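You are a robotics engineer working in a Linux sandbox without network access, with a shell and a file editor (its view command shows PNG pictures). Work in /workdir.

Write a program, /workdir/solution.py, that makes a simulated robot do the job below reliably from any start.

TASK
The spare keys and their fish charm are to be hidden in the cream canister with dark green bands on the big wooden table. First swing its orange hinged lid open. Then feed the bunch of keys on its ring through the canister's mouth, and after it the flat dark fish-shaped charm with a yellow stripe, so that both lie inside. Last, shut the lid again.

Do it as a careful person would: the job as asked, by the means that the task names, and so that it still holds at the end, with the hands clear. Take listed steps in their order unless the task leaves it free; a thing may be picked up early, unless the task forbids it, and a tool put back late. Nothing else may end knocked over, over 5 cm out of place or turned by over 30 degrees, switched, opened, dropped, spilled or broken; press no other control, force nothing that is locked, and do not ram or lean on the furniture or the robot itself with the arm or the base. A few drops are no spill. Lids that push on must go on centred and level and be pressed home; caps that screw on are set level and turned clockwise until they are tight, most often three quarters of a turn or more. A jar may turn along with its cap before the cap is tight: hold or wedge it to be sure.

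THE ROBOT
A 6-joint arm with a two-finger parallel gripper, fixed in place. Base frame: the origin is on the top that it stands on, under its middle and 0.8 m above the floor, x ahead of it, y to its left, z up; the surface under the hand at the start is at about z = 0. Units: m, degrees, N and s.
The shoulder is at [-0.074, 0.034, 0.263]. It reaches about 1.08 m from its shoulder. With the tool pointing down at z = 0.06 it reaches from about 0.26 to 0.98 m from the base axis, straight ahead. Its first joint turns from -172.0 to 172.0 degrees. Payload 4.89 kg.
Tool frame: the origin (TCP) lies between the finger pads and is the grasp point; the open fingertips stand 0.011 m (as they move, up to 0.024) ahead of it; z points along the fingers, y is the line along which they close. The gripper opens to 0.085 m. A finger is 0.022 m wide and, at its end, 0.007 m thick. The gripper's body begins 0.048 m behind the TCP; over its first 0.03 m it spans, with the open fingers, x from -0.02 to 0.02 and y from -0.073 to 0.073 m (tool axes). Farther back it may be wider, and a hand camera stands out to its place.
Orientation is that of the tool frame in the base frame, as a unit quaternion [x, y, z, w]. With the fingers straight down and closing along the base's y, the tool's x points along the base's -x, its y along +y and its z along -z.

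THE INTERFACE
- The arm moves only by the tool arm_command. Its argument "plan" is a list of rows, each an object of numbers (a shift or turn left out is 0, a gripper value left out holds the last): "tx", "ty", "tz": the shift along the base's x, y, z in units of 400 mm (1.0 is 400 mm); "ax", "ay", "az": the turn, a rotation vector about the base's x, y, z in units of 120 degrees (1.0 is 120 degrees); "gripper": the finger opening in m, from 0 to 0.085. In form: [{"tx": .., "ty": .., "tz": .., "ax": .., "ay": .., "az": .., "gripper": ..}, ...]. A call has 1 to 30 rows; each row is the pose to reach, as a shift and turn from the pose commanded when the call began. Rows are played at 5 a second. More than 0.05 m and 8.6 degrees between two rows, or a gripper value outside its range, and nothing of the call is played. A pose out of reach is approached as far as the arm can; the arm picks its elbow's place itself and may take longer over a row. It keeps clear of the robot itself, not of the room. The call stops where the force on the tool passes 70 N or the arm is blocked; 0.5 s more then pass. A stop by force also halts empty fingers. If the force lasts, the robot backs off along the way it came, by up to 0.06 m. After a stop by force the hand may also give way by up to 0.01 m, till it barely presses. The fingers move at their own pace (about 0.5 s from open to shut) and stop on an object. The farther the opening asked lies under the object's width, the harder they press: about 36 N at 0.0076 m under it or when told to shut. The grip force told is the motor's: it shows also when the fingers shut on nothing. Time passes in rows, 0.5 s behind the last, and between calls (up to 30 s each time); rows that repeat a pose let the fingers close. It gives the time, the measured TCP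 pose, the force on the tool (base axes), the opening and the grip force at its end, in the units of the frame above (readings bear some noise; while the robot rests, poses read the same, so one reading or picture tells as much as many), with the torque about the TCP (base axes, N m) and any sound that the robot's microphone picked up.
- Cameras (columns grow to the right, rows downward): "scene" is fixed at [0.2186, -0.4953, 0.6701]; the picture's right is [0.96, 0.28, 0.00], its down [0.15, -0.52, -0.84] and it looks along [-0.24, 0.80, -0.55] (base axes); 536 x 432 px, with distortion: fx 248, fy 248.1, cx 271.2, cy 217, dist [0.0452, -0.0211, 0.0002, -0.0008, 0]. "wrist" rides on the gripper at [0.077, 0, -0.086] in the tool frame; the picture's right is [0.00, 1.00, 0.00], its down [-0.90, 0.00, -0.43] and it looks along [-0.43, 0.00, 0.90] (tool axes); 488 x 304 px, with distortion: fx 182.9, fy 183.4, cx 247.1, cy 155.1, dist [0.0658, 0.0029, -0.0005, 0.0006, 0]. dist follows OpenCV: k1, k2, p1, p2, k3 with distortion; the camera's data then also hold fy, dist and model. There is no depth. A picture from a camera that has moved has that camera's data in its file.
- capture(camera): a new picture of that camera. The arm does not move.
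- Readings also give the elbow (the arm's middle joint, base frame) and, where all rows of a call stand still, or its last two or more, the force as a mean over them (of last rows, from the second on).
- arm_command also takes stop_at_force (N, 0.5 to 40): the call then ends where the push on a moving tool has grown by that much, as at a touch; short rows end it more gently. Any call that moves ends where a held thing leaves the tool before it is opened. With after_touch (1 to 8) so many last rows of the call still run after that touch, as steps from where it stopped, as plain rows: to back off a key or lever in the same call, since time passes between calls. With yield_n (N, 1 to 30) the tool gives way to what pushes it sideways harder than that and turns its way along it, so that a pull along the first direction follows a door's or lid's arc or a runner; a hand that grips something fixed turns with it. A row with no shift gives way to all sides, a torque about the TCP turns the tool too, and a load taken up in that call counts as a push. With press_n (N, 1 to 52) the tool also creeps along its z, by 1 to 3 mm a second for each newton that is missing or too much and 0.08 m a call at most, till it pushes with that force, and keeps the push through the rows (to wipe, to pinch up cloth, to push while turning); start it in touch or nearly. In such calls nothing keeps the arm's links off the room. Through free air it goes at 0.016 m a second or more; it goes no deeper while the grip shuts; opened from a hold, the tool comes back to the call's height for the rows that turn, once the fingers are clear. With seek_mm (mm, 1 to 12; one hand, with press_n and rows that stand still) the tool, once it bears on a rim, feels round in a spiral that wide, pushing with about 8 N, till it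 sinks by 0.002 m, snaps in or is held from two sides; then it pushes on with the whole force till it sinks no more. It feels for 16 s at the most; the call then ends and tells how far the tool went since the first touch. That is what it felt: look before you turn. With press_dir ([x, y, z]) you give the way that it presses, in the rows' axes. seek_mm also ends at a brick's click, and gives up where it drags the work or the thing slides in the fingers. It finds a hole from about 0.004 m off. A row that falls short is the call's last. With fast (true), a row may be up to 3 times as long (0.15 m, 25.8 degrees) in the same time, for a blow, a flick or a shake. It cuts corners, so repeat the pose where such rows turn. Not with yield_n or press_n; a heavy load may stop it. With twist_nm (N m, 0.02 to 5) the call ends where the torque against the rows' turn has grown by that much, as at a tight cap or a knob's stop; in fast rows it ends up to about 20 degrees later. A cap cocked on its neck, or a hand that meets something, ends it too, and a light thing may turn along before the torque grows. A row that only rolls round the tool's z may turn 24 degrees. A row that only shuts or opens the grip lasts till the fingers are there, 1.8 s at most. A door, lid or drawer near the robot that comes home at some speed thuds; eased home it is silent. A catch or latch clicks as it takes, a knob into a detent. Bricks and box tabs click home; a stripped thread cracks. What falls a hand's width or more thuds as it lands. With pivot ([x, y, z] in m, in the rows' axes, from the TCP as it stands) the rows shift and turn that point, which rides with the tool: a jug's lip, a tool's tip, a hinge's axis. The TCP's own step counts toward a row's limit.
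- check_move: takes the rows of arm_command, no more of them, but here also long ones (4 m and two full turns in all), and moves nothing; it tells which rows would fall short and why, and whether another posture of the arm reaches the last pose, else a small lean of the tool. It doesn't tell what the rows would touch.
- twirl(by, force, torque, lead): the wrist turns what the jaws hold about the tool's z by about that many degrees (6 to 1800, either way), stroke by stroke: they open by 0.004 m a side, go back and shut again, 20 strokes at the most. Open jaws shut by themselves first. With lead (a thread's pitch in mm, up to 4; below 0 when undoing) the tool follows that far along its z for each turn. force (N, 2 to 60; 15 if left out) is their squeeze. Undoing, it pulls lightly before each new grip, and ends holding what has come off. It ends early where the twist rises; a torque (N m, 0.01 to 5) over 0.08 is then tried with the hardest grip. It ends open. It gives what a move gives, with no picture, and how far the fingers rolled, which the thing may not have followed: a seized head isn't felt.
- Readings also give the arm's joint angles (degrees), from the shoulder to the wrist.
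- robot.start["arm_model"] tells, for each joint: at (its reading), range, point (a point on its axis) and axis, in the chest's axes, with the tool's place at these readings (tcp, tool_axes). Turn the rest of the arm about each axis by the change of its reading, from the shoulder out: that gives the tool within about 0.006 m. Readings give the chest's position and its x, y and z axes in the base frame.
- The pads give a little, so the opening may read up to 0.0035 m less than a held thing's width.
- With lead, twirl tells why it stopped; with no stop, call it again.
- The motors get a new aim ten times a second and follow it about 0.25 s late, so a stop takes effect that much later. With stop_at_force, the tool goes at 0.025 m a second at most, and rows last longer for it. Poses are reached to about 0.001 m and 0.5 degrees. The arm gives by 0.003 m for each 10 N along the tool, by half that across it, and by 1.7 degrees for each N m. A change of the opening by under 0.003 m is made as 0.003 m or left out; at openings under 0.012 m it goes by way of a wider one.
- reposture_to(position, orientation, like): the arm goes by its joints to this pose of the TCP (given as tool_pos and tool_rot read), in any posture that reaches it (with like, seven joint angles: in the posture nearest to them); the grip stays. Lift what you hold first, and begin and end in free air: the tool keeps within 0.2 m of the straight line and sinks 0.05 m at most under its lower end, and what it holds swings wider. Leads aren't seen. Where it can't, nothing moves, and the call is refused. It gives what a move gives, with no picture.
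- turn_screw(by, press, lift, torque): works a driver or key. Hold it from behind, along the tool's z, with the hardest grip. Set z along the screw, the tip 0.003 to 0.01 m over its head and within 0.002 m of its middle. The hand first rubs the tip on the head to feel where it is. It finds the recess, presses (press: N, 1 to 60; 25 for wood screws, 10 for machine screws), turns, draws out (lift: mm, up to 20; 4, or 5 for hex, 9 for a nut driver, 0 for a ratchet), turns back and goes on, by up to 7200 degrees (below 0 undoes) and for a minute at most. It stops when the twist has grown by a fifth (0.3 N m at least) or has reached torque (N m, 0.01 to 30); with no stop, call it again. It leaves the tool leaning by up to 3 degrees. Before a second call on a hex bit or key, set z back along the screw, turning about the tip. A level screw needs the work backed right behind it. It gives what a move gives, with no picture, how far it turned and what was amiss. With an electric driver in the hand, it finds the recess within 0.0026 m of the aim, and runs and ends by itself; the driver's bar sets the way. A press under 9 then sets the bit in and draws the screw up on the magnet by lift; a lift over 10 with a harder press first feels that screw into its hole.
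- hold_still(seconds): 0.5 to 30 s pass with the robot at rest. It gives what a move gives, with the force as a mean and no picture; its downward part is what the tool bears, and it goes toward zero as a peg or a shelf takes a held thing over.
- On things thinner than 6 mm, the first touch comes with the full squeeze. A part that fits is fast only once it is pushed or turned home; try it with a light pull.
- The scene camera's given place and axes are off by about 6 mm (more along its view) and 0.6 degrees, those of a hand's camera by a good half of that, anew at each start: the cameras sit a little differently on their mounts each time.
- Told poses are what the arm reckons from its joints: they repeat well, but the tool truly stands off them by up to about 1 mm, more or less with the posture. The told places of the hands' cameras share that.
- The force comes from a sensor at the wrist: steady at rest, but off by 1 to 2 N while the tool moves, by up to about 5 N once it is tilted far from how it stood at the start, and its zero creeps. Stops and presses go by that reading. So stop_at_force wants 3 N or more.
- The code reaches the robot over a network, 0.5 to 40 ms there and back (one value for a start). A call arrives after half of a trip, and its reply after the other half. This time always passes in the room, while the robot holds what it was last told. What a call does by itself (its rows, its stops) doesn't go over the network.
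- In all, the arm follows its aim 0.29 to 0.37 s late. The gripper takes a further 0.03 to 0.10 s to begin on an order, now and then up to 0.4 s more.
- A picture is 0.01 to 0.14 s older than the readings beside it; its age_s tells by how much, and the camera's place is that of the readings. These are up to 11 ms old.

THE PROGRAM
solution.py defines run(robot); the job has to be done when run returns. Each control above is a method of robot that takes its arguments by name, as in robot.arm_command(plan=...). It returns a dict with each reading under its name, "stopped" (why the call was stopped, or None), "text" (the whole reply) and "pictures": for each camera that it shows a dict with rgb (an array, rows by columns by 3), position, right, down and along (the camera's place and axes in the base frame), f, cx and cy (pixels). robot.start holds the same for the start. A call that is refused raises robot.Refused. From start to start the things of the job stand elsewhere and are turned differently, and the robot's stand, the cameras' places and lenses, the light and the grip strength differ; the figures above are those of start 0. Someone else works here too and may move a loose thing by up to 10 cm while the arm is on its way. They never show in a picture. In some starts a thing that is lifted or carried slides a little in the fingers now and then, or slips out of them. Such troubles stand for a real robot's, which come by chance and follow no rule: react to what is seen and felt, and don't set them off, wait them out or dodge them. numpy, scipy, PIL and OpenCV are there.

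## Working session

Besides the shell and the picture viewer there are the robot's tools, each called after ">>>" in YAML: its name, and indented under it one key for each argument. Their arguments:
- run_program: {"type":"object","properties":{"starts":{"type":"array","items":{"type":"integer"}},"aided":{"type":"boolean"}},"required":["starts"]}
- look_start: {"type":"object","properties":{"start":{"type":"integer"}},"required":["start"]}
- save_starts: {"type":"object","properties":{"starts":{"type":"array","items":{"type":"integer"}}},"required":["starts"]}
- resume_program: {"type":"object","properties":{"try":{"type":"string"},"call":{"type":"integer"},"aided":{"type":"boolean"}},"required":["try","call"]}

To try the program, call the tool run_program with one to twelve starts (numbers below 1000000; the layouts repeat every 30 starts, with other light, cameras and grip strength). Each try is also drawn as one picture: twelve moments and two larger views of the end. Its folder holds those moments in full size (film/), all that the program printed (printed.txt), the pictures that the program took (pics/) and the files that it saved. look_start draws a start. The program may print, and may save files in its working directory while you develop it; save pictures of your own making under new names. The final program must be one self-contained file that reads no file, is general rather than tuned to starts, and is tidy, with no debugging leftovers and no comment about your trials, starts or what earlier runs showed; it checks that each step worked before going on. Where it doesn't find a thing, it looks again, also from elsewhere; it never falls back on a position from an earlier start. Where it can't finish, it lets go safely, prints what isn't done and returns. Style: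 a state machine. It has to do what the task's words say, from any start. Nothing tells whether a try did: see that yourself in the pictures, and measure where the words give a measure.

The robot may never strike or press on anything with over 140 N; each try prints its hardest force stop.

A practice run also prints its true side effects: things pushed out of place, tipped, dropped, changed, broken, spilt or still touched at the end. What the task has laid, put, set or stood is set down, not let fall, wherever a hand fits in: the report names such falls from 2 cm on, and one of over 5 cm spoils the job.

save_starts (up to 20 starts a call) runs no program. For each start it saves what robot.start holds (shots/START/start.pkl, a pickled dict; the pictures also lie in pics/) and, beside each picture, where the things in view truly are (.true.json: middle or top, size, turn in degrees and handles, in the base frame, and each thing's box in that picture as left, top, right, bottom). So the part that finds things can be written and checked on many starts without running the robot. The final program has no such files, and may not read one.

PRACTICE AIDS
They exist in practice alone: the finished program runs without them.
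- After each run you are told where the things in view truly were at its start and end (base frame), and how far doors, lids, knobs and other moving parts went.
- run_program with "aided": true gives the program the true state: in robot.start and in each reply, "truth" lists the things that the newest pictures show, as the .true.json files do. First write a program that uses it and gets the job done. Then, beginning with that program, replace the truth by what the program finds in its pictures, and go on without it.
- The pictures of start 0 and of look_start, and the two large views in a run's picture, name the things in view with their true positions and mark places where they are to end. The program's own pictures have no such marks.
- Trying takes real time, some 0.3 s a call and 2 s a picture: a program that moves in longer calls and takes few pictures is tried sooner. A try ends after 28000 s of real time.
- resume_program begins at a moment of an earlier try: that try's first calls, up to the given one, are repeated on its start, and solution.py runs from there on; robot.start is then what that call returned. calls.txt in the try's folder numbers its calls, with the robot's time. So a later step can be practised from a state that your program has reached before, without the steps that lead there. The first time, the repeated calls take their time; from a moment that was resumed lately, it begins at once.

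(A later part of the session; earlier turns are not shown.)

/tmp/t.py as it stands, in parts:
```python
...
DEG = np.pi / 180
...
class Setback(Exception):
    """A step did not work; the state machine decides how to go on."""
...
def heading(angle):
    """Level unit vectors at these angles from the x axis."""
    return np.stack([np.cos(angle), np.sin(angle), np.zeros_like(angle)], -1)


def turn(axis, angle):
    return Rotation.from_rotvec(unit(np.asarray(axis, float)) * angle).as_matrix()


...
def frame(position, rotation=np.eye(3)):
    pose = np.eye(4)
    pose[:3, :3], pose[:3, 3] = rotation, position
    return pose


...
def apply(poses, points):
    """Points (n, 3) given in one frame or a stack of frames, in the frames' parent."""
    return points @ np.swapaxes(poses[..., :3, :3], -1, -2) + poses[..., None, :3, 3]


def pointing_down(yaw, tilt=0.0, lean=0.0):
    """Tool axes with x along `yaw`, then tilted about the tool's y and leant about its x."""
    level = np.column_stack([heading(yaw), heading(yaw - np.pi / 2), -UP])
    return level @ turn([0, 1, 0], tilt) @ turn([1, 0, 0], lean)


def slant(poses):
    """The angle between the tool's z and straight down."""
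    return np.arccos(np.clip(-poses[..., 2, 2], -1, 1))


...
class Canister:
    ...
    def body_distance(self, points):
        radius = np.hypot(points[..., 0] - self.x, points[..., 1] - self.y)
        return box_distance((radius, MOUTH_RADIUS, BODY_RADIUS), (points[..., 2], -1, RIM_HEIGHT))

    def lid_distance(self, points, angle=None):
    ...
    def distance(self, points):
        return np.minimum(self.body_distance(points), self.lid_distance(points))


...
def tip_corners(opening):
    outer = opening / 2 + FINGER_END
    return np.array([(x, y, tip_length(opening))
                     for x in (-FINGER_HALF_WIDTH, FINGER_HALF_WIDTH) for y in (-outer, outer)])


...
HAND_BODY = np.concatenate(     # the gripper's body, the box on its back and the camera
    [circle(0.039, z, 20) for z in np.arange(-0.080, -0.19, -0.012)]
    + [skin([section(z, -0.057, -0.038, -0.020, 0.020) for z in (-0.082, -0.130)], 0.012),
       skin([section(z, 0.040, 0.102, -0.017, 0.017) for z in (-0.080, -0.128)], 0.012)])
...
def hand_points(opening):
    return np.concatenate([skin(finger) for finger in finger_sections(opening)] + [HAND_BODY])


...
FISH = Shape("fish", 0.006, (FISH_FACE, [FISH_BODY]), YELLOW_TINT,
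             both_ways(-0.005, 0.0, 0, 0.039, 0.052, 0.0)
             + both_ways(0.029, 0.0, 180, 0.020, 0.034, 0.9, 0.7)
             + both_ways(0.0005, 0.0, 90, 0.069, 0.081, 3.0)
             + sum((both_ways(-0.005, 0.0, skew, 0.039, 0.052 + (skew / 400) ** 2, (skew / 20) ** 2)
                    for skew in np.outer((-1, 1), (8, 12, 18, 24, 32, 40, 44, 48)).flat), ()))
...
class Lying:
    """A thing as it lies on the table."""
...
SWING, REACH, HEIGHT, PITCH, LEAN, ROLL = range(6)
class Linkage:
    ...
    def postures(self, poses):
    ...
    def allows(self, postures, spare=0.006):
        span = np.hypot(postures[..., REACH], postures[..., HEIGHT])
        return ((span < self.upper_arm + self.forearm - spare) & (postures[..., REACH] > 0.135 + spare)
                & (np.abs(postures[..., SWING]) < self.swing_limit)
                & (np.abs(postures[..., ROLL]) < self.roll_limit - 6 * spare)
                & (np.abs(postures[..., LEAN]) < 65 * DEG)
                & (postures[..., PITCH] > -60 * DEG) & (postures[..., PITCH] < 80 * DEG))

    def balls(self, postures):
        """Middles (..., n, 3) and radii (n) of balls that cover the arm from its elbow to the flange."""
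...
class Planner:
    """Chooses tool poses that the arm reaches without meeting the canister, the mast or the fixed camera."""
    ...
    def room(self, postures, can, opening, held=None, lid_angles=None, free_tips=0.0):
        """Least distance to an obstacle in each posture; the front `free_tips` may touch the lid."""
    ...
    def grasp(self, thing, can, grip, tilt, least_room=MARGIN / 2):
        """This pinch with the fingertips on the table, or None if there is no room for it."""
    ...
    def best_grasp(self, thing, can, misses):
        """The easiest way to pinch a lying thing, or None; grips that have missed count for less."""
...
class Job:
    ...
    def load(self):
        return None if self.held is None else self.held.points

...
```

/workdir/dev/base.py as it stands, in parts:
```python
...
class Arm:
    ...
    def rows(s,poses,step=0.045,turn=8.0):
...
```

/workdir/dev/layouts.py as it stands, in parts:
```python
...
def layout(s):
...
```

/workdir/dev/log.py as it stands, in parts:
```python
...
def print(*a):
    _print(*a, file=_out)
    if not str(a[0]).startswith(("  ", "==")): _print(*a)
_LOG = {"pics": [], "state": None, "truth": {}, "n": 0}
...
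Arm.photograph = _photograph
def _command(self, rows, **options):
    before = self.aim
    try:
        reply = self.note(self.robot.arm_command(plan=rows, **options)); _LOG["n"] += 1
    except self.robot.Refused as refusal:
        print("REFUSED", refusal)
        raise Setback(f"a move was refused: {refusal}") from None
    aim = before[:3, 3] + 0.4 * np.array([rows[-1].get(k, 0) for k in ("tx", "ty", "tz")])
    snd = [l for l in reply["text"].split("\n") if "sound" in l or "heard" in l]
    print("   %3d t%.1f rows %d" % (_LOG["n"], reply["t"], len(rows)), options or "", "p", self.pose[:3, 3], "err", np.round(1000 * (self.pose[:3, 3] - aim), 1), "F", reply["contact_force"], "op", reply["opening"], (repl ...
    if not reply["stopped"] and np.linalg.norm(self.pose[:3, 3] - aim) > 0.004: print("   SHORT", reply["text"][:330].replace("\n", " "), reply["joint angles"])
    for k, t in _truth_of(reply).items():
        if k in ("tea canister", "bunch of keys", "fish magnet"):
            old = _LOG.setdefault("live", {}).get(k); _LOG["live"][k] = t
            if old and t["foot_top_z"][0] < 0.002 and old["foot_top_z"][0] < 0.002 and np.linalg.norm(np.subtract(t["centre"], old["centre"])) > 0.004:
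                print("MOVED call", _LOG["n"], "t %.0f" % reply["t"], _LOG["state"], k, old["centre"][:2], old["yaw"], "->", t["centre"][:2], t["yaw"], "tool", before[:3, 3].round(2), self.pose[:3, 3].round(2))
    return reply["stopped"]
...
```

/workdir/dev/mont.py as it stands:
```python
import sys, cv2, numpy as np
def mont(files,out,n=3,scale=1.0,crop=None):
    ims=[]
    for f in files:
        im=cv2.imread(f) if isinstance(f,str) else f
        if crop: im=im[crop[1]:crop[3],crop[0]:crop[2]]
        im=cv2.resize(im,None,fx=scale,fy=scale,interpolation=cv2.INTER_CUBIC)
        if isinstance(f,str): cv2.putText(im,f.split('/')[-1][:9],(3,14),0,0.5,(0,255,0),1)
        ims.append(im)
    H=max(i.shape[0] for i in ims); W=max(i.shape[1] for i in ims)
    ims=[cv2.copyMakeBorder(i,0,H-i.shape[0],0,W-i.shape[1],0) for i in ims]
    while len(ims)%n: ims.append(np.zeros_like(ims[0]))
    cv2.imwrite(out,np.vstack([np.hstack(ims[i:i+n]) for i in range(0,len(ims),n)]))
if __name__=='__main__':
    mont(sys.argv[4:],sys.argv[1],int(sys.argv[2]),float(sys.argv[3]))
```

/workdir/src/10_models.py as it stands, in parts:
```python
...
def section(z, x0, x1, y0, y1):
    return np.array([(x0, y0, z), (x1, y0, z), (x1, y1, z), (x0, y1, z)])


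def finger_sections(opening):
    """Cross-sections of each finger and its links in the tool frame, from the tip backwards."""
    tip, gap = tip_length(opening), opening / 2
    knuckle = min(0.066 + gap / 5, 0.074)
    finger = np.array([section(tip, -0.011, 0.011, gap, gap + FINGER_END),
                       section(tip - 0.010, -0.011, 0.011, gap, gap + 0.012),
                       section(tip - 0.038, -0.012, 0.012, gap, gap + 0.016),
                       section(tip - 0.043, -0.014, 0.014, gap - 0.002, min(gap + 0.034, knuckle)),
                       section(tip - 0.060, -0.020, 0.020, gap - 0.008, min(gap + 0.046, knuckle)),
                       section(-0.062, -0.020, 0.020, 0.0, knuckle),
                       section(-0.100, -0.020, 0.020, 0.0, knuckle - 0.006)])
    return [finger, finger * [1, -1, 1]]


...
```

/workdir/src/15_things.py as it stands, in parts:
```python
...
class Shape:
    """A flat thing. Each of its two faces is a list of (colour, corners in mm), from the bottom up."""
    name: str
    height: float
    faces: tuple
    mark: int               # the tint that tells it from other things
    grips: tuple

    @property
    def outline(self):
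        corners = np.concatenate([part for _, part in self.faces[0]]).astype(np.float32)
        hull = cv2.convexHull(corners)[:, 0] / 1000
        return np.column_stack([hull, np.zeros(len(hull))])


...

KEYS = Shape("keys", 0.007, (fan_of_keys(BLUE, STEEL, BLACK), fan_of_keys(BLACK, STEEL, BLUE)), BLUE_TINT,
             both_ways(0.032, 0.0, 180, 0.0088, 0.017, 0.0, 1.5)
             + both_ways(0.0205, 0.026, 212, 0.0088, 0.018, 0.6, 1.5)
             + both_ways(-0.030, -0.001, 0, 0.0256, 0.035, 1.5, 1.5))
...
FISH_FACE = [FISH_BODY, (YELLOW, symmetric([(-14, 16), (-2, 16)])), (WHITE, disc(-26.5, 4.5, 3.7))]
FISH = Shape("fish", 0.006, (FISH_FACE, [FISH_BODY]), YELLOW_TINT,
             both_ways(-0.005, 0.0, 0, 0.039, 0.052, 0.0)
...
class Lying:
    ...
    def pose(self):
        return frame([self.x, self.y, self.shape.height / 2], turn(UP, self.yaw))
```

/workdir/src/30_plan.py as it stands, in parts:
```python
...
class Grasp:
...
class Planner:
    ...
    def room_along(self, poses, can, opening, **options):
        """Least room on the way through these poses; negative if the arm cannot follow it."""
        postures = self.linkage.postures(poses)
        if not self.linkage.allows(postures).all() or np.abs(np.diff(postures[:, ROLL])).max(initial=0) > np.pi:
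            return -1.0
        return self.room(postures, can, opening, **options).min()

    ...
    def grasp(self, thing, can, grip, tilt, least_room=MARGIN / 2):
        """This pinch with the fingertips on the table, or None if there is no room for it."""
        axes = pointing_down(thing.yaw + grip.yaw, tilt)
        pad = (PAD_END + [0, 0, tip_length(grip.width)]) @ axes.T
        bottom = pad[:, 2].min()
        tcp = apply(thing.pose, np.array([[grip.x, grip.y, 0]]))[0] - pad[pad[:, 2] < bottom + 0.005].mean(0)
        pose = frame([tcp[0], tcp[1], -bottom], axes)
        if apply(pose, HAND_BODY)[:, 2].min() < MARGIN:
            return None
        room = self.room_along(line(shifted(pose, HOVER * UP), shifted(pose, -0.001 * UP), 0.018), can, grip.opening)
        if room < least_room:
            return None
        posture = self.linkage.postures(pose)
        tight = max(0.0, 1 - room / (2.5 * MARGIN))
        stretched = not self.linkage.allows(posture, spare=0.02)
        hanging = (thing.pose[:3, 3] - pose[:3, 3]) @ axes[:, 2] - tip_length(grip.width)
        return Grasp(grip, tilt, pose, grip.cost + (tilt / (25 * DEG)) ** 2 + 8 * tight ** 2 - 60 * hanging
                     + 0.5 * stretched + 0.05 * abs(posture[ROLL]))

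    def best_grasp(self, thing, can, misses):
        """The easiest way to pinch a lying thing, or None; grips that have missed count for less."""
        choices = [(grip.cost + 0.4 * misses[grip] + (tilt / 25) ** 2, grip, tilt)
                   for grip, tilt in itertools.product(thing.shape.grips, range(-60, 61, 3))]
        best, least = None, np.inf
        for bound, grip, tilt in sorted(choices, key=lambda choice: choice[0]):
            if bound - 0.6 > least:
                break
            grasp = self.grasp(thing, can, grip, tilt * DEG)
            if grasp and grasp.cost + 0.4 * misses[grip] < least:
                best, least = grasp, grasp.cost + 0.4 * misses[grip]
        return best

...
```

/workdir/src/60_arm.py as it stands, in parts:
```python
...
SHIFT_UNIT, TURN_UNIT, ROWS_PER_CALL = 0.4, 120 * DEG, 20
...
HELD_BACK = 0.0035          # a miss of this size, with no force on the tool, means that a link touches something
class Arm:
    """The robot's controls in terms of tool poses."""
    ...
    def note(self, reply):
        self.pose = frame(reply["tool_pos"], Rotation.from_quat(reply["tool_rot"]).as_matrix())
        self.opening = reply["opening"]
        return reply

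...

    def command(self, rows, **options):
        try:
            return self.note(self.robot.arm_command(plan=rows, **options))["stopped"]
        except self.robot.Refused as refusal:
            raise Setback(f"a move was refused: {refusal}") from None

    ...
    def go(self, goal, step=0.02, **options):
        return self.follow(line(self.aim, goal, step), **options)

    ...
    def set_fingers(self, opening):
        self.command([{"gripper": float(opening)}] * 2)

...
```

```bash
cd /workdir; grep -H "grasp" runs/018_start*/log.txt runs/019*/log.txt runs/020*/log.txt runs/016*/log.txt | cut -c6-100 | awk '{$1=$1};1' | grep -v "20_start27\|16_start27" ; cat dev/layouts.py; python3 - <<'E'
import pickle,glob
s=pickle.load(open(sorted(glob.glob('/workdir/shots/*/start.pkl'))[0],'rb'))
print(s['arm_model'])
E
```

```text
019_start24/log.txt: grasp -0.005 0.0 192 tilt 0 cost 0.68
020_start15/log.txt: grasp -0.005 0.0 192 tilt -10 cost 1.04
020_start15/log.txt: grasp 0.032 0.0 180 tilt 10 cost 0.01
020_start15/log.txt: grasp -0.005 0.0 0 tilt 0 cost 0.19
020_start24/log.txt: grasp -0.005 0.0 192 tilt 0 cost 0.68
020_start24/log.txt: grasp 0.032 0.0 180 tilt 10 cost 0.04
020_start24/log.txt: grasp 0.032 0.0 180 tilt 10 cost 0.03
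020_start24/log.txt: grasp -0.005 0.0 0 tilt 5 cost 0.16
import pickle, json, numpy as np
def layout(s):
    d=pickle.load(open(f'/workdir/shots/{s}/start.pkl','rb')); T={}
    for c in ('scene','wrist'):
        for t in json.load(open(f'/workdir/shots/{s}/pics/000_{c}.true.json'))['things']: T[t['name']]=t
    if 'fish magnet' not in T: T['fish magnet']={'centre':[0.05,0.993,0.003],'yaw':-90}
    l=T['tea canister lid']; ax=np.array(l['axis']); u=np.array([-ax[1],ax[0]])
    if 'tea canister' in T: c=T['tea canister']['centre']; yaw=np.radians(T['tea canister']['yaw']-90)
    else: c=l['centre']; yaw=np.arctan2(u[1],u[0])
    k=T['bunch of keys']; f=T['fish magnet']
    return d,(c[0],c[1],yaw),(*k['centre'][:2],np.radians(k['yaw'])),(*f['centre'][:2],np.radians(f['yaw']))
{'at': [75.79, 3.2, 0.0, 87.0, 90.15, 89.99, 75.79], 'range': [[-170.0, 170.0], [-95.0, 112.0], [0.0, 0.0], [2.0, 164.0], [-66.0, 273.0], [-170.0, 170.0], [-175.0, 175.0]], 'point': [[0.06, 0.0, 0.0], [-0.0738, 0.0339, 0.0], [-0.0738, 0.0339, 0.0], [0.059, 0.0247, 0.4244], [0.1553, 0.4047, 0.423], [0.0321, 0.4359, 0.423], [0.0566, 0.5328, 0.3229]], 'axis': [[0.0, 0.0, 1.0], [-0.9694, 0.2455, 0.0], [0.0, 0.0, 0.0], [-0.9694, 0.2455, 0.0], [0.9694, -0.2455, 0.0], [-0.2455, -0.9694, 0.0008], [-0.0004, -0.0008, -1.0]], 'slides': [False, False, False, False, False, False, False], 'tcp': [0.0566, 0.5327, 0.1809], 'tool_axes': [[-1.0, -0.0001, 0.0004], [-0.0001, 1.0, -0.0008], [-0.0004, -0.0008, -1.0]]}
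```

```bash
cd /workdir; grep -h "^[A-Z_]*:" runs/018_start*/printed.txt | sort | uniq -c; grep -n -A22 "== pick fish" runs/018_start16/log.txt | cut -c1-170 | head -40; cat > /tmp/a.py <<'E'
import sys; sys.path.insert(0,'/workdir/dev')
from data import *
from layouts import layout
for s in (16,27):
    d,c,k,f=layout(s); P=Planner(d); can=Canister(*c); fish=Lying(FISH,*f); L=P.linkage
    print(s,can, L.tool_side,L.fore_side,L.upper_side,L.tool_length,L.wrist_length,L.upper_arm,L.forearm)
    out=[]
    for g in FISH.grips:
        for tilt in range(-60,61,3):
            gr=P.grasp(fish,can,g,tilt*DEG,-0.02)
            if gr:
                po=L.postures(gr.pose); m,r=L.balls(po); dist=np.minimum(can.body_distance(m),can.lid_distance(m))-r
                hd=can.distance(apply(gr.pose,hand_points(g.opening))).min()
                out.append((min(dist.min(),hd),g.x,round(g.yaw/DEG),tilt,dist.argmin(),dist.min().round(4),hd.round(4),(po[PITCH:]/DEG).round(0),round(L.upper_arm+L.forearm-np.hypot(po[1],po[2]),4)))
    for o in sorted([o for o in out if abs(o[3])<40],key=lambda o:-o[0])[:8]: print(o[1:])
E
python3 /tmp/a.py
```

```text
      1 PICK: a move was stopped: stopped in row 6: the held thing left the tool; the commanded pose is now the measured one
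      1 PICK: the fingers missed the keys
53:== pick fish can 0.1190 0.8810 yaw -31.0 lid 106.4 cpu 5.0
54-    43 t97.2 rows 15  p [0.0899 0.8452 0.1839] err [-0.1  0.2  0. ] F [-0.5, 0.5, -0.1] op 0.0167  
55-   pic 44 eye [0.0514 0.7444 0.2234] keys [0.116, 0.885, 0.007] 27.0/0 gnet [0.05, 0.993, 0.003] -90.0/0 ster [0.119, 0.881, 0.065] 59.0/0  lid [0.058, 0.917, 0.183] 1
56-    45 t100.7 rows 12  p [0.0345 0.9833 0.2899] err [-0.3 -0.2  0.2] F [-0.8, -0.1, 0.5] op 0.0627  
57-    46 t103.5 rows 11  p [0.043  0.9902 0.0731] err [-0.3 -0.3  0.1] F [-1.3, 0.1, 0.3] op 0.0627  
58-   pic 47 eye [-0.0352  0.9058  0.0689] keys [0.116, 0.885, 0.007] 27.0/0 gnet [0.05, 0.993, 0.003] -90.0/0 ster [0.119, 0.881, 0.065] 59.0/0  lid [0.058, 0.917, 0.183
59-    48 t104.4 rows 1  p [0.043  0.9909 0.0551] err [-0.3  0.4  0. ] F [-1.1, 0.8, 1.0] op 0.0627  
60-    49 t106.5 rows 7 {'stop_at_force': 4.0} p [0.0431 0.9904 0.0291] err [-0.2 -0.1  0. ] F [-1.1, 0.6, 1.4] op 0.0627  
61-    50 t109.6 rows 14 {'stop_at_force': 4.0} p [0.0428 0.9905 0.0202] err [-0.5 -0.   5.1] F [-0.7, 0.4, 2.1] op 0.0631 stopped in row 13: the force on the tool change
62-    51 t110.5 rows 1  p [0.0438 0.9906 0.0234] err [ 0.5  0.1 -0.3] F [-1.2, 0.7, 0.5] op 0.0627  
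63-    52 t112.6 rows 2  p [0.0432 0.9913 0.0262] err [-0.1  0.8  2.5] F [-0.9, -0.2, 5.1] op 0.0429  
64-    53 t114.5 rows 6  p [0.0432 0.9913 0.0761] err [ 0.   0.  -0.1] F [-0.9, 1.1, 0.2] op 0.0429  
65-== feed fish can 0.1190 0.8810 yaw -31.0 lid 106.4 cpu 6.5
66-    54 t119.9 rows 19  p [0.0726 0.9542 0.3028] err [ 0.3 -0.2 -0.1] F [-0.5, 1.3, 0.4] op 0.0429  
67-    55 t124.4 rows 19  p [0.1171 0.8832 0.1926] err [ 0.2  0.1 -0.2] F [-0.2, 0.3, -0.6] op 0.0429  
68-   pic 56 eye [0.149  0.7885 0.2483] keys [0.116, 0.885, 0.007] 27.0/0 gnet [0.123, 0.876, 0.172] -38.0/31 ster [0.119, 0.881, 0.065] 59.0/0  lid [0.058, 0.917, 0.183]
69-    57 t125.3 rows 1  p [0.1171 0.8832 0.1927] err [ 0.2  0.1 -0.1] F [-0.2, 0.4, -0.5] op 0.0429  
70-    58 t129.2 rows 16 {'stop_at_force': 3.0} p [0.1168 0.8834 0.129 ] err [-0.1  0.3  0.2] F [0.2, 0.9, 0.1] op 0.0426  
71-    59 t130.4 rows 2  p [0.1168 0.8834 0.1289] err [-0.1  0.3  0.1] F [0.2, 0.8, 0.1] op 0.0521  ['heard: thud']
72-    60 t131.9 rows 4  p [0.1169 0.8831 0.1928] err [-0. -0.  0.] F [0.4, 0.4, -0.3] op 0.0521  
73-== check_inside fish can 0.1190 0.8810 yaw -31.0 lid 106.4 cpu 7.7
74-    61 t136.6 rows 20  p [0.1732 0.8812 0.1978] err [ 0.3  0.2 -0.1] F [0.0, 1.1, -0.9] op 0.0521  
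75-   pic 62 eye [0.119  0.8816 0.3006] keys [0.116, 0.885, 0.007] 26.0/0 gnet [0.122, 0.875, 0.013] -56.0/8 ster [0.119, 0.881, 0.065] 59.0/0  lid [0.058, 0.917, 0.183] 
16 Canister(x=0.117, y=0.879, yaw=np.float64(-0.47123889803846897), angle=0.0) 0.13401669 0.007002089999999997 0.13802922999999997 0.2420493 0.10004242750397543 0.4249998587387593 0.3920108288536672
(-0.005, -8, -21, np.int64(15), np.float64(0.0209), np.float64(0.0053), array([21., -0.,  1.]), np.float64(0.0081))
(-0.005, -12, -21, np.int64(15), np.float64(0.0196), np.float64(0.0026), array([21., -2.,  5.]), np.float64(0.0069))
(-0.005, -32, -27, np.int64(15), np.float64(0.0038), np.float64(0.0007), array([ 24., -12.,  25.]), np.float64(0.0108))
(-0.005, 148, 27, np.int64(15), np.float64(0.0038), np.float64(0.0007), array([  24.,  -12., -155.]), np.float64(0.0108))
(-0.005, -8, -24, np.int64(15), np.float64(0.0165), np.float64(0.0002), array([24., -0.,  1.]), np.float64(0.018))
(-0.005, 0, -21, np.int64(30), np.float64(0.021), np.float64(0.0), array([21.,  3., -7.]), np.float64(0.0093))
(-0.005, 0, -24, np.int64(30), np.float64(0.0152), np.float64(0.0), array([24.,  3., -7.]), np.float64(0.0195))
(-0.005, -8, -30, np.int64(30), np.float64(0.0102), np.float64(-0.0006), array([30., -0.,  1.]), np.float64(0.0351))
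27 Canister(x=0.114, y=0.873, yaw=np.float64(-3.595378259108319), angle=0.0) 0.13399812 0.007009740000000001 0.13798665 0.24207075 0.09996712398605215 0.42504120494755365 0.39209639093418575
(-0.005, -12, -21, np.int64(15), np.float64(0.0183), np.float64(0.0077), array([21., -2.,  5.]), np.float64(0.0072))
(-0.005, -8, -21, np.int64(30), np.float64(0.0192), np.float64(0.0053), array([21., -0.,  1.]), np.float64(0.0083))
(-0.005, -12, -24, np.int64(15), np.float64(0.0125), np.float64(0.0028), array([24., -2.,  5.]), np.float64(0.0169))
(-0.005, -8, -24, np.int64(30), np.float64(0.0138), np.float64(0.0027), array([24., -0.,  1.]), np.float64(0.0183))
(-0.005, -32, -27, np.int64(15), np.float64(0.0018), np.float64(0.0035), array([ 24., -12.,  25.]), np.float64(0.0111))
(-0.005, 148, 27, np.int64(15), np.float64(0.0018), np.float64(0.0035), array([  24.,  -12., -155.]), np.float64(0.0111))
(-0.005, 156, 24, np.int64(15), np.float64(0.0094), np.float64(0.0012), array([  23.,   -8., -163.]), np.float64(0.0103))
(-0.005, -24, -24, np.int64(15), np.float64(0.0094), np.float64(0.0012), array([23., -8., 17.]), np.float64(0.0103))
```

```bash
cd /workdir; cat > /tmp/a.py <<'E'
import sys; sys.path.insert(0,'/workdir/dev')
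from data import *
from layouts import layout
for s in (16,27):
    d,c,k,f=layout(s); P=Planner(d); can=Canister(*c); fish=Lying(FISH,*f); L=P.linkage
    gr=P.best_grasp(fish,can,Counter()); hp=hand_points(gr.grip.opening); dd=can.distance(apply(gr.pose,hp)); print(s,'binding',hp[dd.argmin()],apply(gr.pose,hp)[dd.argmin()],dd.min())
    for ang in (0,105):
      cn=replace(can,angle=ang*DEG)
      for name,pt in (('tail',(0.027,0,0.003)),('mid',(0,0,0.003)),('waist',(0.014,0,0.003))):
        tip=apply(fish.pose,np.array([pt]))[0]
        poses=[]
        for yaw in range(0,360,10):
            for a in range(-60,61,5):
                for b in range(-10,41,4):
                    ax=turn([1,0,0],b*DEG)@turn([0,1,0],a*DEG)@pointing_down(yaw*DEG)
                    cs=tip_corners(0.)@ax.T; lo=cs[cs[:,2]<cs[:,2].min()+0.001].mean(0)
                    poses.append((frame(tip-lo,ax),(yaw,a,b)))
        T=np.array([p for p,_ in poses]); po=L.postures(T); ok=L.allows(po)
        idx=np.where(ok)[0]; room=np.concatenate([P.room(po[i],cn,0.0) for i in np.array_split(idx,30)])
        low=np.array([apply(T[i],HAND_BODY)[:,2].min() for i in idx]); room[low<0.01]=-1
        for lim in (30,45,70):
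            m=slant(T[idx])<lim*DEG
            j=np.where(m,room,-9).argmax(); print('  lid',ang,name,'slant<',lim,room[j].round(4),poses[idx[j]][1])
    # canister shifts
    for dist in (0.02,0.035):
      row=[]
      for dirn in range(0,360,30):
        sh=dist*heading(dirn*DEG); g=P.best_grasp(fish,replace(can,x=can.x+sh[0],y=can.y+sh[1]),Counter()); row.append((dirn,g and round(float(g.cost),1)))
      print(dist,row)
E
python3 /tmp/a.py
```

```text
16 binding [ 0.02   -0.0652 -0.1   ] [0.1068 0.9333 0.1113] 0.005252164080220056
  lid 0 tail slant< 30 0.0176 (110, -20, 18)
  lid 0 tail slant< 45 0.0197 (140, -35, 30)
  lid 0 tail slant< 70 0.038 (140, -50, 38)
  lid 0 mid slant< 30 0.0133 (100, -15, 22)
  lid 0 mid slant< 45 0.0133 (100, -15, 22)
  lid 0 mid slant< 70 0.0133 (100, -15, 22)
  lid 0 waist slant< 30 0.0168 (100, -15, 18)
  lid 0 waist slant< 45 0.0168 (100, -15, 18)
  lid 0 waist slant< 70 0.0253 (150, -45, 38)
  lid 105 tail slant< 30 0.0076 (120, -20, 18)
  lid 105 tail slant< 45 0.0212 (140, -35, 30)
  lid 105 tail slant< 70 0.038 (140, -50, 38)
  lid 105 mid slant< 30 0.0032 (60, -20, 22)
  lid 105 mid slant< 45 0.009 (150, -25, 38)
  lid 105 mid slant< 70 0.0121 (150, -40, 38)
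  lid 105 waist slant< 30 0.0101 (120, -20, 22)
  lid 105 waist slant< 45 0.0173 (140, -25, 38)
  lid 105 waist slant< 70 0.0253 (150, -45, 38)
0.02 [(0, 2.6), (30, 6.0), (60, 14.5), (90, None), (120, None), (150, None), (180, None), (210, 5.9), (240, 2.9), (270, 2.9), (300, 3.0), (330, 2.5)]
0.035 [(0, 1.9), (30, 4.6), (60, 13.6), (90, None), (120, None), (150, None), (180, None), (210, 6.2), (240, 4.2), (270, 3.1), (300, 2.6), (330, 2.6)]
27 binding [ 0.02   -0.0653 -0.1   ] [0.1022 0.9295 0.1113] 0.007708458751238413
  lid 0 tail slant< 30 0.0149 (100, -20, 18)
  lid 0 tail slant< 45 0.0153 (140, -30, 34)
  lid 0 tail slant< 70 0.0323 (140, -50, 38)
  lid 0 mid slant< 30 0.0122 (270, -15, 22)
  lid 0 mid slant< 45 0.0122 (270, -15, 22)
  lid 0 mid slant< 70 0.0122 (270, -15, 22)
  lid 0 waist slant< 30 0.0123 (180, -20, 18)
  lid 0 waist slant< 45 0.0123 (180, -20, 18)
  lid 0 waist slant< 70 0.0189 (150, -45, 38)
  lid 105 tail slant< 30 0.0107 (160, -25, 14)
  lid 105 tail slant< 45 0.0191 (160, -30, 18)
  lid 105 tail slant< 70 0.0323 (140, -50, 38)
  lid 105 mid slant< 30 -0.0073 (140, -20, 22)
  lid 105 mid slant< 45 0.0051 (160, -25, 38)
  lid 105 mid slant< 70 0.0055 (150, -40, 38)
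  lid 105 waist slant< 30 -0.0027 (130, -20, 22)
  lid 105 waist slant< 45 0.0154 (130, -30, 18)
  lid 105 waist slant< 70 0.0189 (150, -45, 38)
0.02 [(0, 2.8), (30, 6.3), (60, 14.1), (90, None), (120, None), (150, None), (180, None), (210, None), (240, 7.1), (270, 4.2), (300, 3.4), (330, 3.0)]
0.035 [(0, 2.2), (30, 4.9), (60, 13.9), (90, None), (120, None), (150, None), (180, None), (210, 7.0), (240, 4.8), (270, 2.5), (300, 2.8), (330, 2.8)]
```

```bash
cd /workdir; cat dev/sim_moved.py; ls runs/021_start16/film; grep -h MOVED runs/*/log.txt | grep "tea canister\|keys" | cut -c1-150
```

```text
import sys,time; sys.path[:0]=['/workdir/dev','/tmp']
from t import *
from layouts import layout
import pickle
def best(P,th,can):
    g=P.best_grasp(th,can,Counter())
    return '%5.1f (%2.0f,%4.0f,t%3.0f)'%(g.cost,g.grip.x*1000,g.grip.yaw/DEG,g.tilt/DEG) if g else '      none          '
def moved(s,c,k,f,n,rng):
    out=[]; F=Lying(FISH,*f); K=Lying(KEYS,*k)
    while len(out)<n:
        d=heading(rng.uniform(0,7))*rng.uniform(0.05,0.09); can=Canister(c[0]+d[0],c[1]+d[1],c[2]+rng.uniform(-7,7)*DEG)
        if (can.foot-F.pose[:3,3])@F.pose[:3,1]>0.075: continue
        if min(can.body_distance(apply(T.pose,T.shape.outline)).min() for T in(F,K))<0.008 or min(np.linalg.norm(T.pose[:2,3]-can.foot[:2]) for T in (F,K))<0.06: continue
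        out.append(can)
    return out
if __name__=='__main__':
    rng=np.random.default_rng(0); hard=[]
    for s in range(30):
        d,c,k,f=layout(s); P=Planner(d); o=Canister(*c,WIDE_OPEN); sh=Canister(*c)
        K,F=Lying(KEYS,*k),Lying(FISH,*f); cnt=Counter()
        for can in moved(s,c,k,f,10,rng):
            for T in (K,F):
                g=P.best_grasp(T,replace(can,angle=WIDE_OPEN),Counter())
                if g is None:
                    g=P.best_grasp(T,can,Counter()); cnt[T.shape.name+(' reshut' if g else ' NONE')]+=1
                    if g is None: hard.append((s,T.shape.name,(can.x,can.y,can.yaw)))
            for name,fn in(('lift',lambda:P.lid_lift(can,60*DEG)),('push',lambda:P.lid_push(replace(can,angle=60*DEG),WIDE_OPEN)),('shut',lambda:P.lid_push(replace(can,angle=WIDE_OPEN),6*DEG))):
                try: fn()
                except Setback: cnt['NO '+name]+=1
        print('%2d'%s,'open',best(P,F,o),'shut',best(P,F,sh),dict(cnt),flush=True)
    pickle.dump(hard,open('/workdir/dev/hard.pkl','wb'))
00_0s.png
01_29s.png
02_55s.png
03_76s.png
04_95s.png
05_116s.png
06_134s.png
07_160s.png
08_196s.png
09_237s.png
10_292s.png
11_341s.png
MOVED call 17 t 44 push_lid_open tea canister [0.549, 0.616] -126.0 -> [0.585, 0.635] -125.0 tool [0.53 0.63 0.25] [0.53 0.63 0.2 ]
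MOVED call 18 t 48 push_lid_open tea canister [0.585, 0.635] -125.0 -> [0.624, 0.656] -124.0 tool [0.53 0.63 0.2 ] [0.56 0.61 0.23]
MOVED call 30 t 77 pick bunch of keys [0.568, 0.499] -140.0 -> [0.591, 0.447] -142.0 tool [0.57 0.46 0.08] [0.57 0.46 0.06]
MOVED call 31 t 79 pick bunch of keys [0.591, 0.447] -142.0 -> [0.601, 0.425] -149.0 tool [0.57 0.46 0.06] [0.57 0.46 0.04]
MOVED call 11 t 27 lift_lid tea canister [0.091, 0.716] -165.0 -> [0.062, 0.671] -165.0 tool [0.07 0.8  0.19] [0.07 0.79 0.15]
MOVED call 15 t 38 lift_lid tea canister [0.107, 0.686] 111.0 -> [0.092, 0.741] 111.0 tool [0.2  0.72 0.18] [0.18 0.71 0.15]
MOVED call 31 t 77 lift_lid tea canister [-0.013, 0.774] -5.0 -> [0.038, 0.758] -4.0 tool [-0.03  0.66  0.17] [-0.02  0.7   0.14]
MOVED call 63 t 137 pick bunch of keys [0.104, 0.493] -44.0 -> [0.101, 0.49] -40.0 tool [0.13 0.47 0.03] [0.13 0.47 0.08]
MOVED call 170 t 410 pick tea canister [0.116, 0.889] -116.0 -> [0.129, 0.912] -115.0 tool [0.05 1.   0.02] [0.05 1.   0.02]
MOVED call 174 t 424 pick tea canister [0.129, 0.912] -115.0 -> [0.133, 0.908] -117.0 tool [0.07 0.96 0.17] [0.08 0.95 0.12]
MOVED call 30 t 74 lift_lid tea canister [0.589, 0.545] -152.0 -> [0.683, 0.538] -150.0 tool [0.54 0.63 0.18] [0.55 0.61 0.15]
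```

View /workdir/runs/021_start16/film.png

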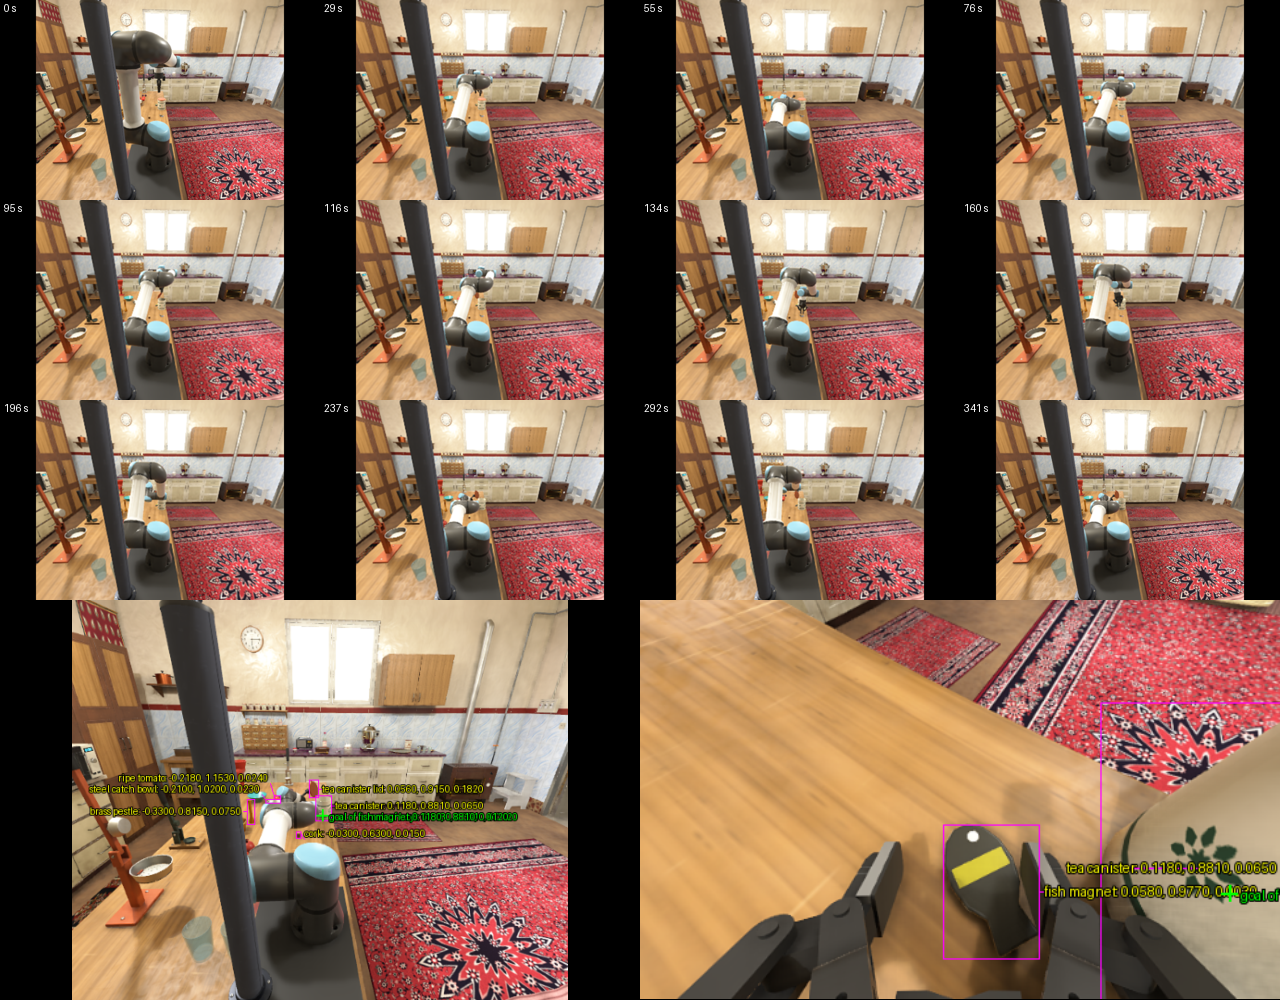

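```bash
cd /workdir; python3 - <<'E'
p='src/10_models.py'; s=open(p).read()
s=s.replace('''    knuckle = min(0.066 + gap / 5, 0.074)
''','''    knuckle, joint = 0.064 + gap / 4.5, -0.0635 - 0.28 * opening
''')
s=s.replace('''                       section(-0.062, -0.020, 0.020, 0.0, knuckle),
                       section(-0.100, -0.020, 0.020, 0.0, knuckle - 0.006)])''','''                       section(joint + 0.007, -0.020, 0.020, 0.0, knuckle),
                       section(joint - 0.008, -0.016, 0.016, 0.0, knuckle - 0.003),
                       section(-0.097, -0.016, 0.016, 0.0, 0.040)])''')
open(p,'w').write(s)
p='src/30_plan.py'; s=open(p).read()
s=s.replace('''        return Grasp(grip, tilt, pose, grip.cost + (tilt / (25 * DEG)) ** 2 + 8 * tight ** 2 - 60 * hanging
                     + 0.5 * stretched + 0.05 * abs(posture[ROLL]))''','''        return Grasp(grip, tilt, pose, grip.cost + (tilt / (25 * DEG)) ** 2 + 8 * tight ** 2 + 0.5 * stretched
                     + 60 * max(0.0, -hanging - 0.004) + 0.05 * abs(posture[ROLL]))''')
s=s.replace("if bound - 0.6 > least:","if bound > least:")
s=s.replace("pad[pad[:, 2] < bottom + 0.005].mean(0)","pad[pad[:, 2] < bottom + thing.shape.edge].mean(0)")
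open(p,'w').write(s)
p='src/15_things.py'; s=open(p).read()
s=s.replace('''    height: float
    faces''','''    height: float
    edge: float             # how high it is where it is pinched
    faces''')
s=s.replace('Shape("keys", 0.007, ','Shape("keys", 0.007, 0.002, ').replace('Shape("fish", 0.006, ','Shape("fish", 0.006, 0.005, ')
open(p,'w').write(s)
p='src/60_arm.py'; s=open(p).read()
old=s[s.index("    def command("):s.index("    def go(")]
new='''    def command(self, poses, fingers, **options):
        """One call through the poses; tells why it was stopped, if it was."""
        try:
            reply = self.robot.arm_command(plan=[{**self.row(pose), **fingers} for pose in poses], **options)
        except self.robot.Refused as refusal:
            raise Setback(f"a move was refused: {refusal}") from None
        self.note(reply)
        self.aim = self.pose if reply["stopped"] else poses[-1]
        return reply["stopped"]

    def follow(self, poses, opening=None, touch=None):
        """Go through the poses. With `touch` (N), stop at a touch and tell whether there was one."""
        fingers = {} if opening is None else {"gripper": float(opening)}
        options = {} if touch is None else {"stop_at_force": touch}
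        for part in np.array_split(poses, -(-len(poses) // ROWS_PER_CALL)):
            way_back = [*part[-2::-1], self.aim]
            stopped = self.command(part, fingers, **options)
            if stopped and touch:
                return True
            if stopped:
                raise Setback(f"a move was stopped: {stopped}")
            if np.linalg.norm(self.pose[:3, 3] - self.aim[:3, 3]) > HELD_BACK:
                self.command(way_back, {})
                self.aim = self.pose
                raise Setback("something holds the arm back")
        return False

'''
s=s.replace(old,new).replace('''self.command([{"gripper": float(opening)}] * 2)''','''self.command([self.aim] * 2, {"gripper": float(opening)})''')
open(p,'w').write(s)
p='dev/log.py'; s=open(p).read()
old=s[s.index("def _command(self"):s.index("    snd = ")]
new='''_cmd = Arm.command
_note = Arm.note
def _note2(self, reply):
    _LOG["reply"] = reply; return _note(self, reply)
Arm.note = _note2
def _command(self, rows, fingers, **options):
    before = self.aim
    _cmd(self, rows, fingers, **options); reply = _LOG["reply"]; _LOG["n"] += 1
    aim = rows[-1][:3, 3]
'''
s=s.replace(old,new)
open(p,'w').write(s)
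E
dev/build.sh log; cat > /tmp/a.py <<'E'
import sys; sys.path.insert(0,'/workdir/dev')
from data import *
from layouts import layout
for s in range(30):
    d,c,k,f=layout(s); P=Planner(d); can=Canister(*c); fish=Lying(FISH,*f); L=P.linkage
    row=[]
    for th,ang in ((fish,0),(fish,105),(Lying(KEYS,*k),105)):
        cn=replace(can,angle=ang*DEG); g=P.best_grasp(th,cn,Counter())
        row.append('%5.1f (%2.0f,%4.0f,t%3.0f) room %4.1f'%(g.cost,g.grip.x*1000,g.grip.yaw/DEG,g.tilt/DEG,1000*P.room_along(g.pose[None],cn,g.grip.opening)) if g else 'none')
    print(s,' | '.join(row))
E
python3 /tmp/a.py
```

```text
1589 solution.py
0   0.0 (-5,   0,t  0) room 108.4 |   0.0 (-5,   0,t  0) room 107.4 |   0.6 (32, 180,t-12) room 32.3
1   0.0 (-5,   0,t  0) room 41.8 |   0.0 (-5,   0,t  3) room 28.0 |   0.1 (32, 180,t  0) room 75.4
2   0.3 (-5, 188,t  0) room 35.9 |  10.6 ( 0,  90,t 42) room  7.9 |   0.9 (20, 212,t -6) room 22.2
3   0.5 (-5, 192,t  0) room 29.0 |   6.8 ( 0, 270,t 24) room 10.1 |   0.0 (32, 180,t  0) room 211.4
4   0.2 (-5,  -8,t  0) room 24.3 |  10.3 (-5, 148,t 51) room  9.9 |   0.1 (32, 180,t  0) room 109.6
5   0.2 (-5,   0,t-12) room 38.6 |  14.7 (-5, 228,t 60) room  9.8 |   0.1 (32, 180,t  0) room 82.5
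6   0.0 (-5,   0,t  0) room 55.7 |   0.0 (-5,   0,t  0) room 57.2 |   0.1 (32, 180,t  0) room 57.7
7   0.0 (-5,   0,t  0) room 111.8 |   0.0 (-5,   0,t  0) room 80.3 |   0.7 (20, 212,t  0) room 52.5
8   0.2 (-5,   0,t-12) room 56.8 |   1.3 (-5,  12,t-21) room 21.5 |   0.4 (32, 180,t 12) room 179.1
9   0.0 (-5,   0,t  0) room 61.6 |   0.0 (-5,   0,t  0) room 55.1 |   0.0 (32, 180,t  0) room 99.1
10   3.0 (29, 180,t 27) room 20.5 |   3.4 (29, 360,t-33) room 26.0 |   0.1 (32, 180,t  0) room 157.3
11   0.0 (-5,   0,t  0) room 79.4 |   0.0 (-5,   0,t  0) room 80.9 |   0.7 (20, 212,t  0) room 42.7
12   0.0 (-5,   0,t  0) room 40.2 |   0.1 (-5,   0,t  9) room 26.1 |   1.5 (32, 180,t-21) room 26.7
13   0.0 (-5,   0,t  0) room 30.5 |   0.0 (-5,   0,t  3) room 25.4 |   0.7 (20, 212,t  0) room 31.6
14   0.0 (-5,   0,t  0) room 103.5 |   0.0 (-5,   0,t  0) room 46.0 |   0.1 (32, 180,t  0) room 140.4
15   0.0 (-5,   0,t  3) room 25.8 |   0.1 (-5,   0,t  6) room 30.6 |   0.1 (32, 180,t  0) room 166.5
16   3.6 (-5,  -8,t-21) room 13.2 |  12.5 (-5, 140,t 51) room  6.9 |   0.0 (32, 180,t  0) room 56.0
17   0.2 (-5,  -8,t  0) room 22.9 |   3.6 ( 0, 270,t 18) room 27.4 |   0.1 (32, 180,t  0) room 78.9
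18   0.3 (-5, 188,t  0) room 49.8 |   1.5 (-5, 188,t  3) room 15.8 |   0.1 (32, 180,t  0) room 56.1
19   0.0 (-5,   0,t  0) room 109.4 |   0.0 (-5,   0,t  0) room 37.2 |   0.0 (32, 180,t  0) room 90.0
20   0.0 (-5,   0,t  0) room 66.7 |   0.1 (-5,   0,t  9) room 34.0 |   1.1 (20, 212,t -9) room 177.7
21   0.3 (-5,   0,t 12) room 24.1 |   1.3 (-5,  12,t 12) room 18.4 |   0.1 (32, 180,t  0) room 149.4
22   0.0 (-5,   0,t  0) room 65.9 |   0.0 (-5,   0,t  0) room 25.3 |   0.7 (20, 212,t  0) room 119.2
23   0.0 (-5,   0,t  0) room 43.9 |   0.0 (-5,   0,t  0) room 45.4 |   0.1 (32, 180,t  0) room 148.7
24   0.3 (-5, 188,t  0) room 31.0 |   3.6 ( 0,  90,t-15) room 22.0 |   0.1 (32, 180,t  0) room 183.2
25   0.0 (-5,   0,t  0) room 81.0 |   0.0 (-5,   0,t  0) room 89.2 |   0.1 (32, 180,t  0) room 110.2
26   0.5 (-5, 192,t -3) room 26.8 |   0.5 (-5, 192,t  0) room 33.6 |   0.1 (32, 180,t  0) room 130.9
27   5.5 (-5, -12,t-21) room  9.1 |  13.1 (-5, 140,t 57) room  8.2 |   0.3 (32, 180,t -6) room 22.4
28   0.7 (-5, 192,t-12) room 25.7 |   2.5 (-5,  -8,t 27) room 16.2 |   0.0 (32, 180,t  0) room 101.3
29   0.0 (-5,   0,t  0) room 132.2 |   0.0 (-5,   0,t  3) room 29.5 |   0.0 (32, 180,t  0) room 100.8
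```

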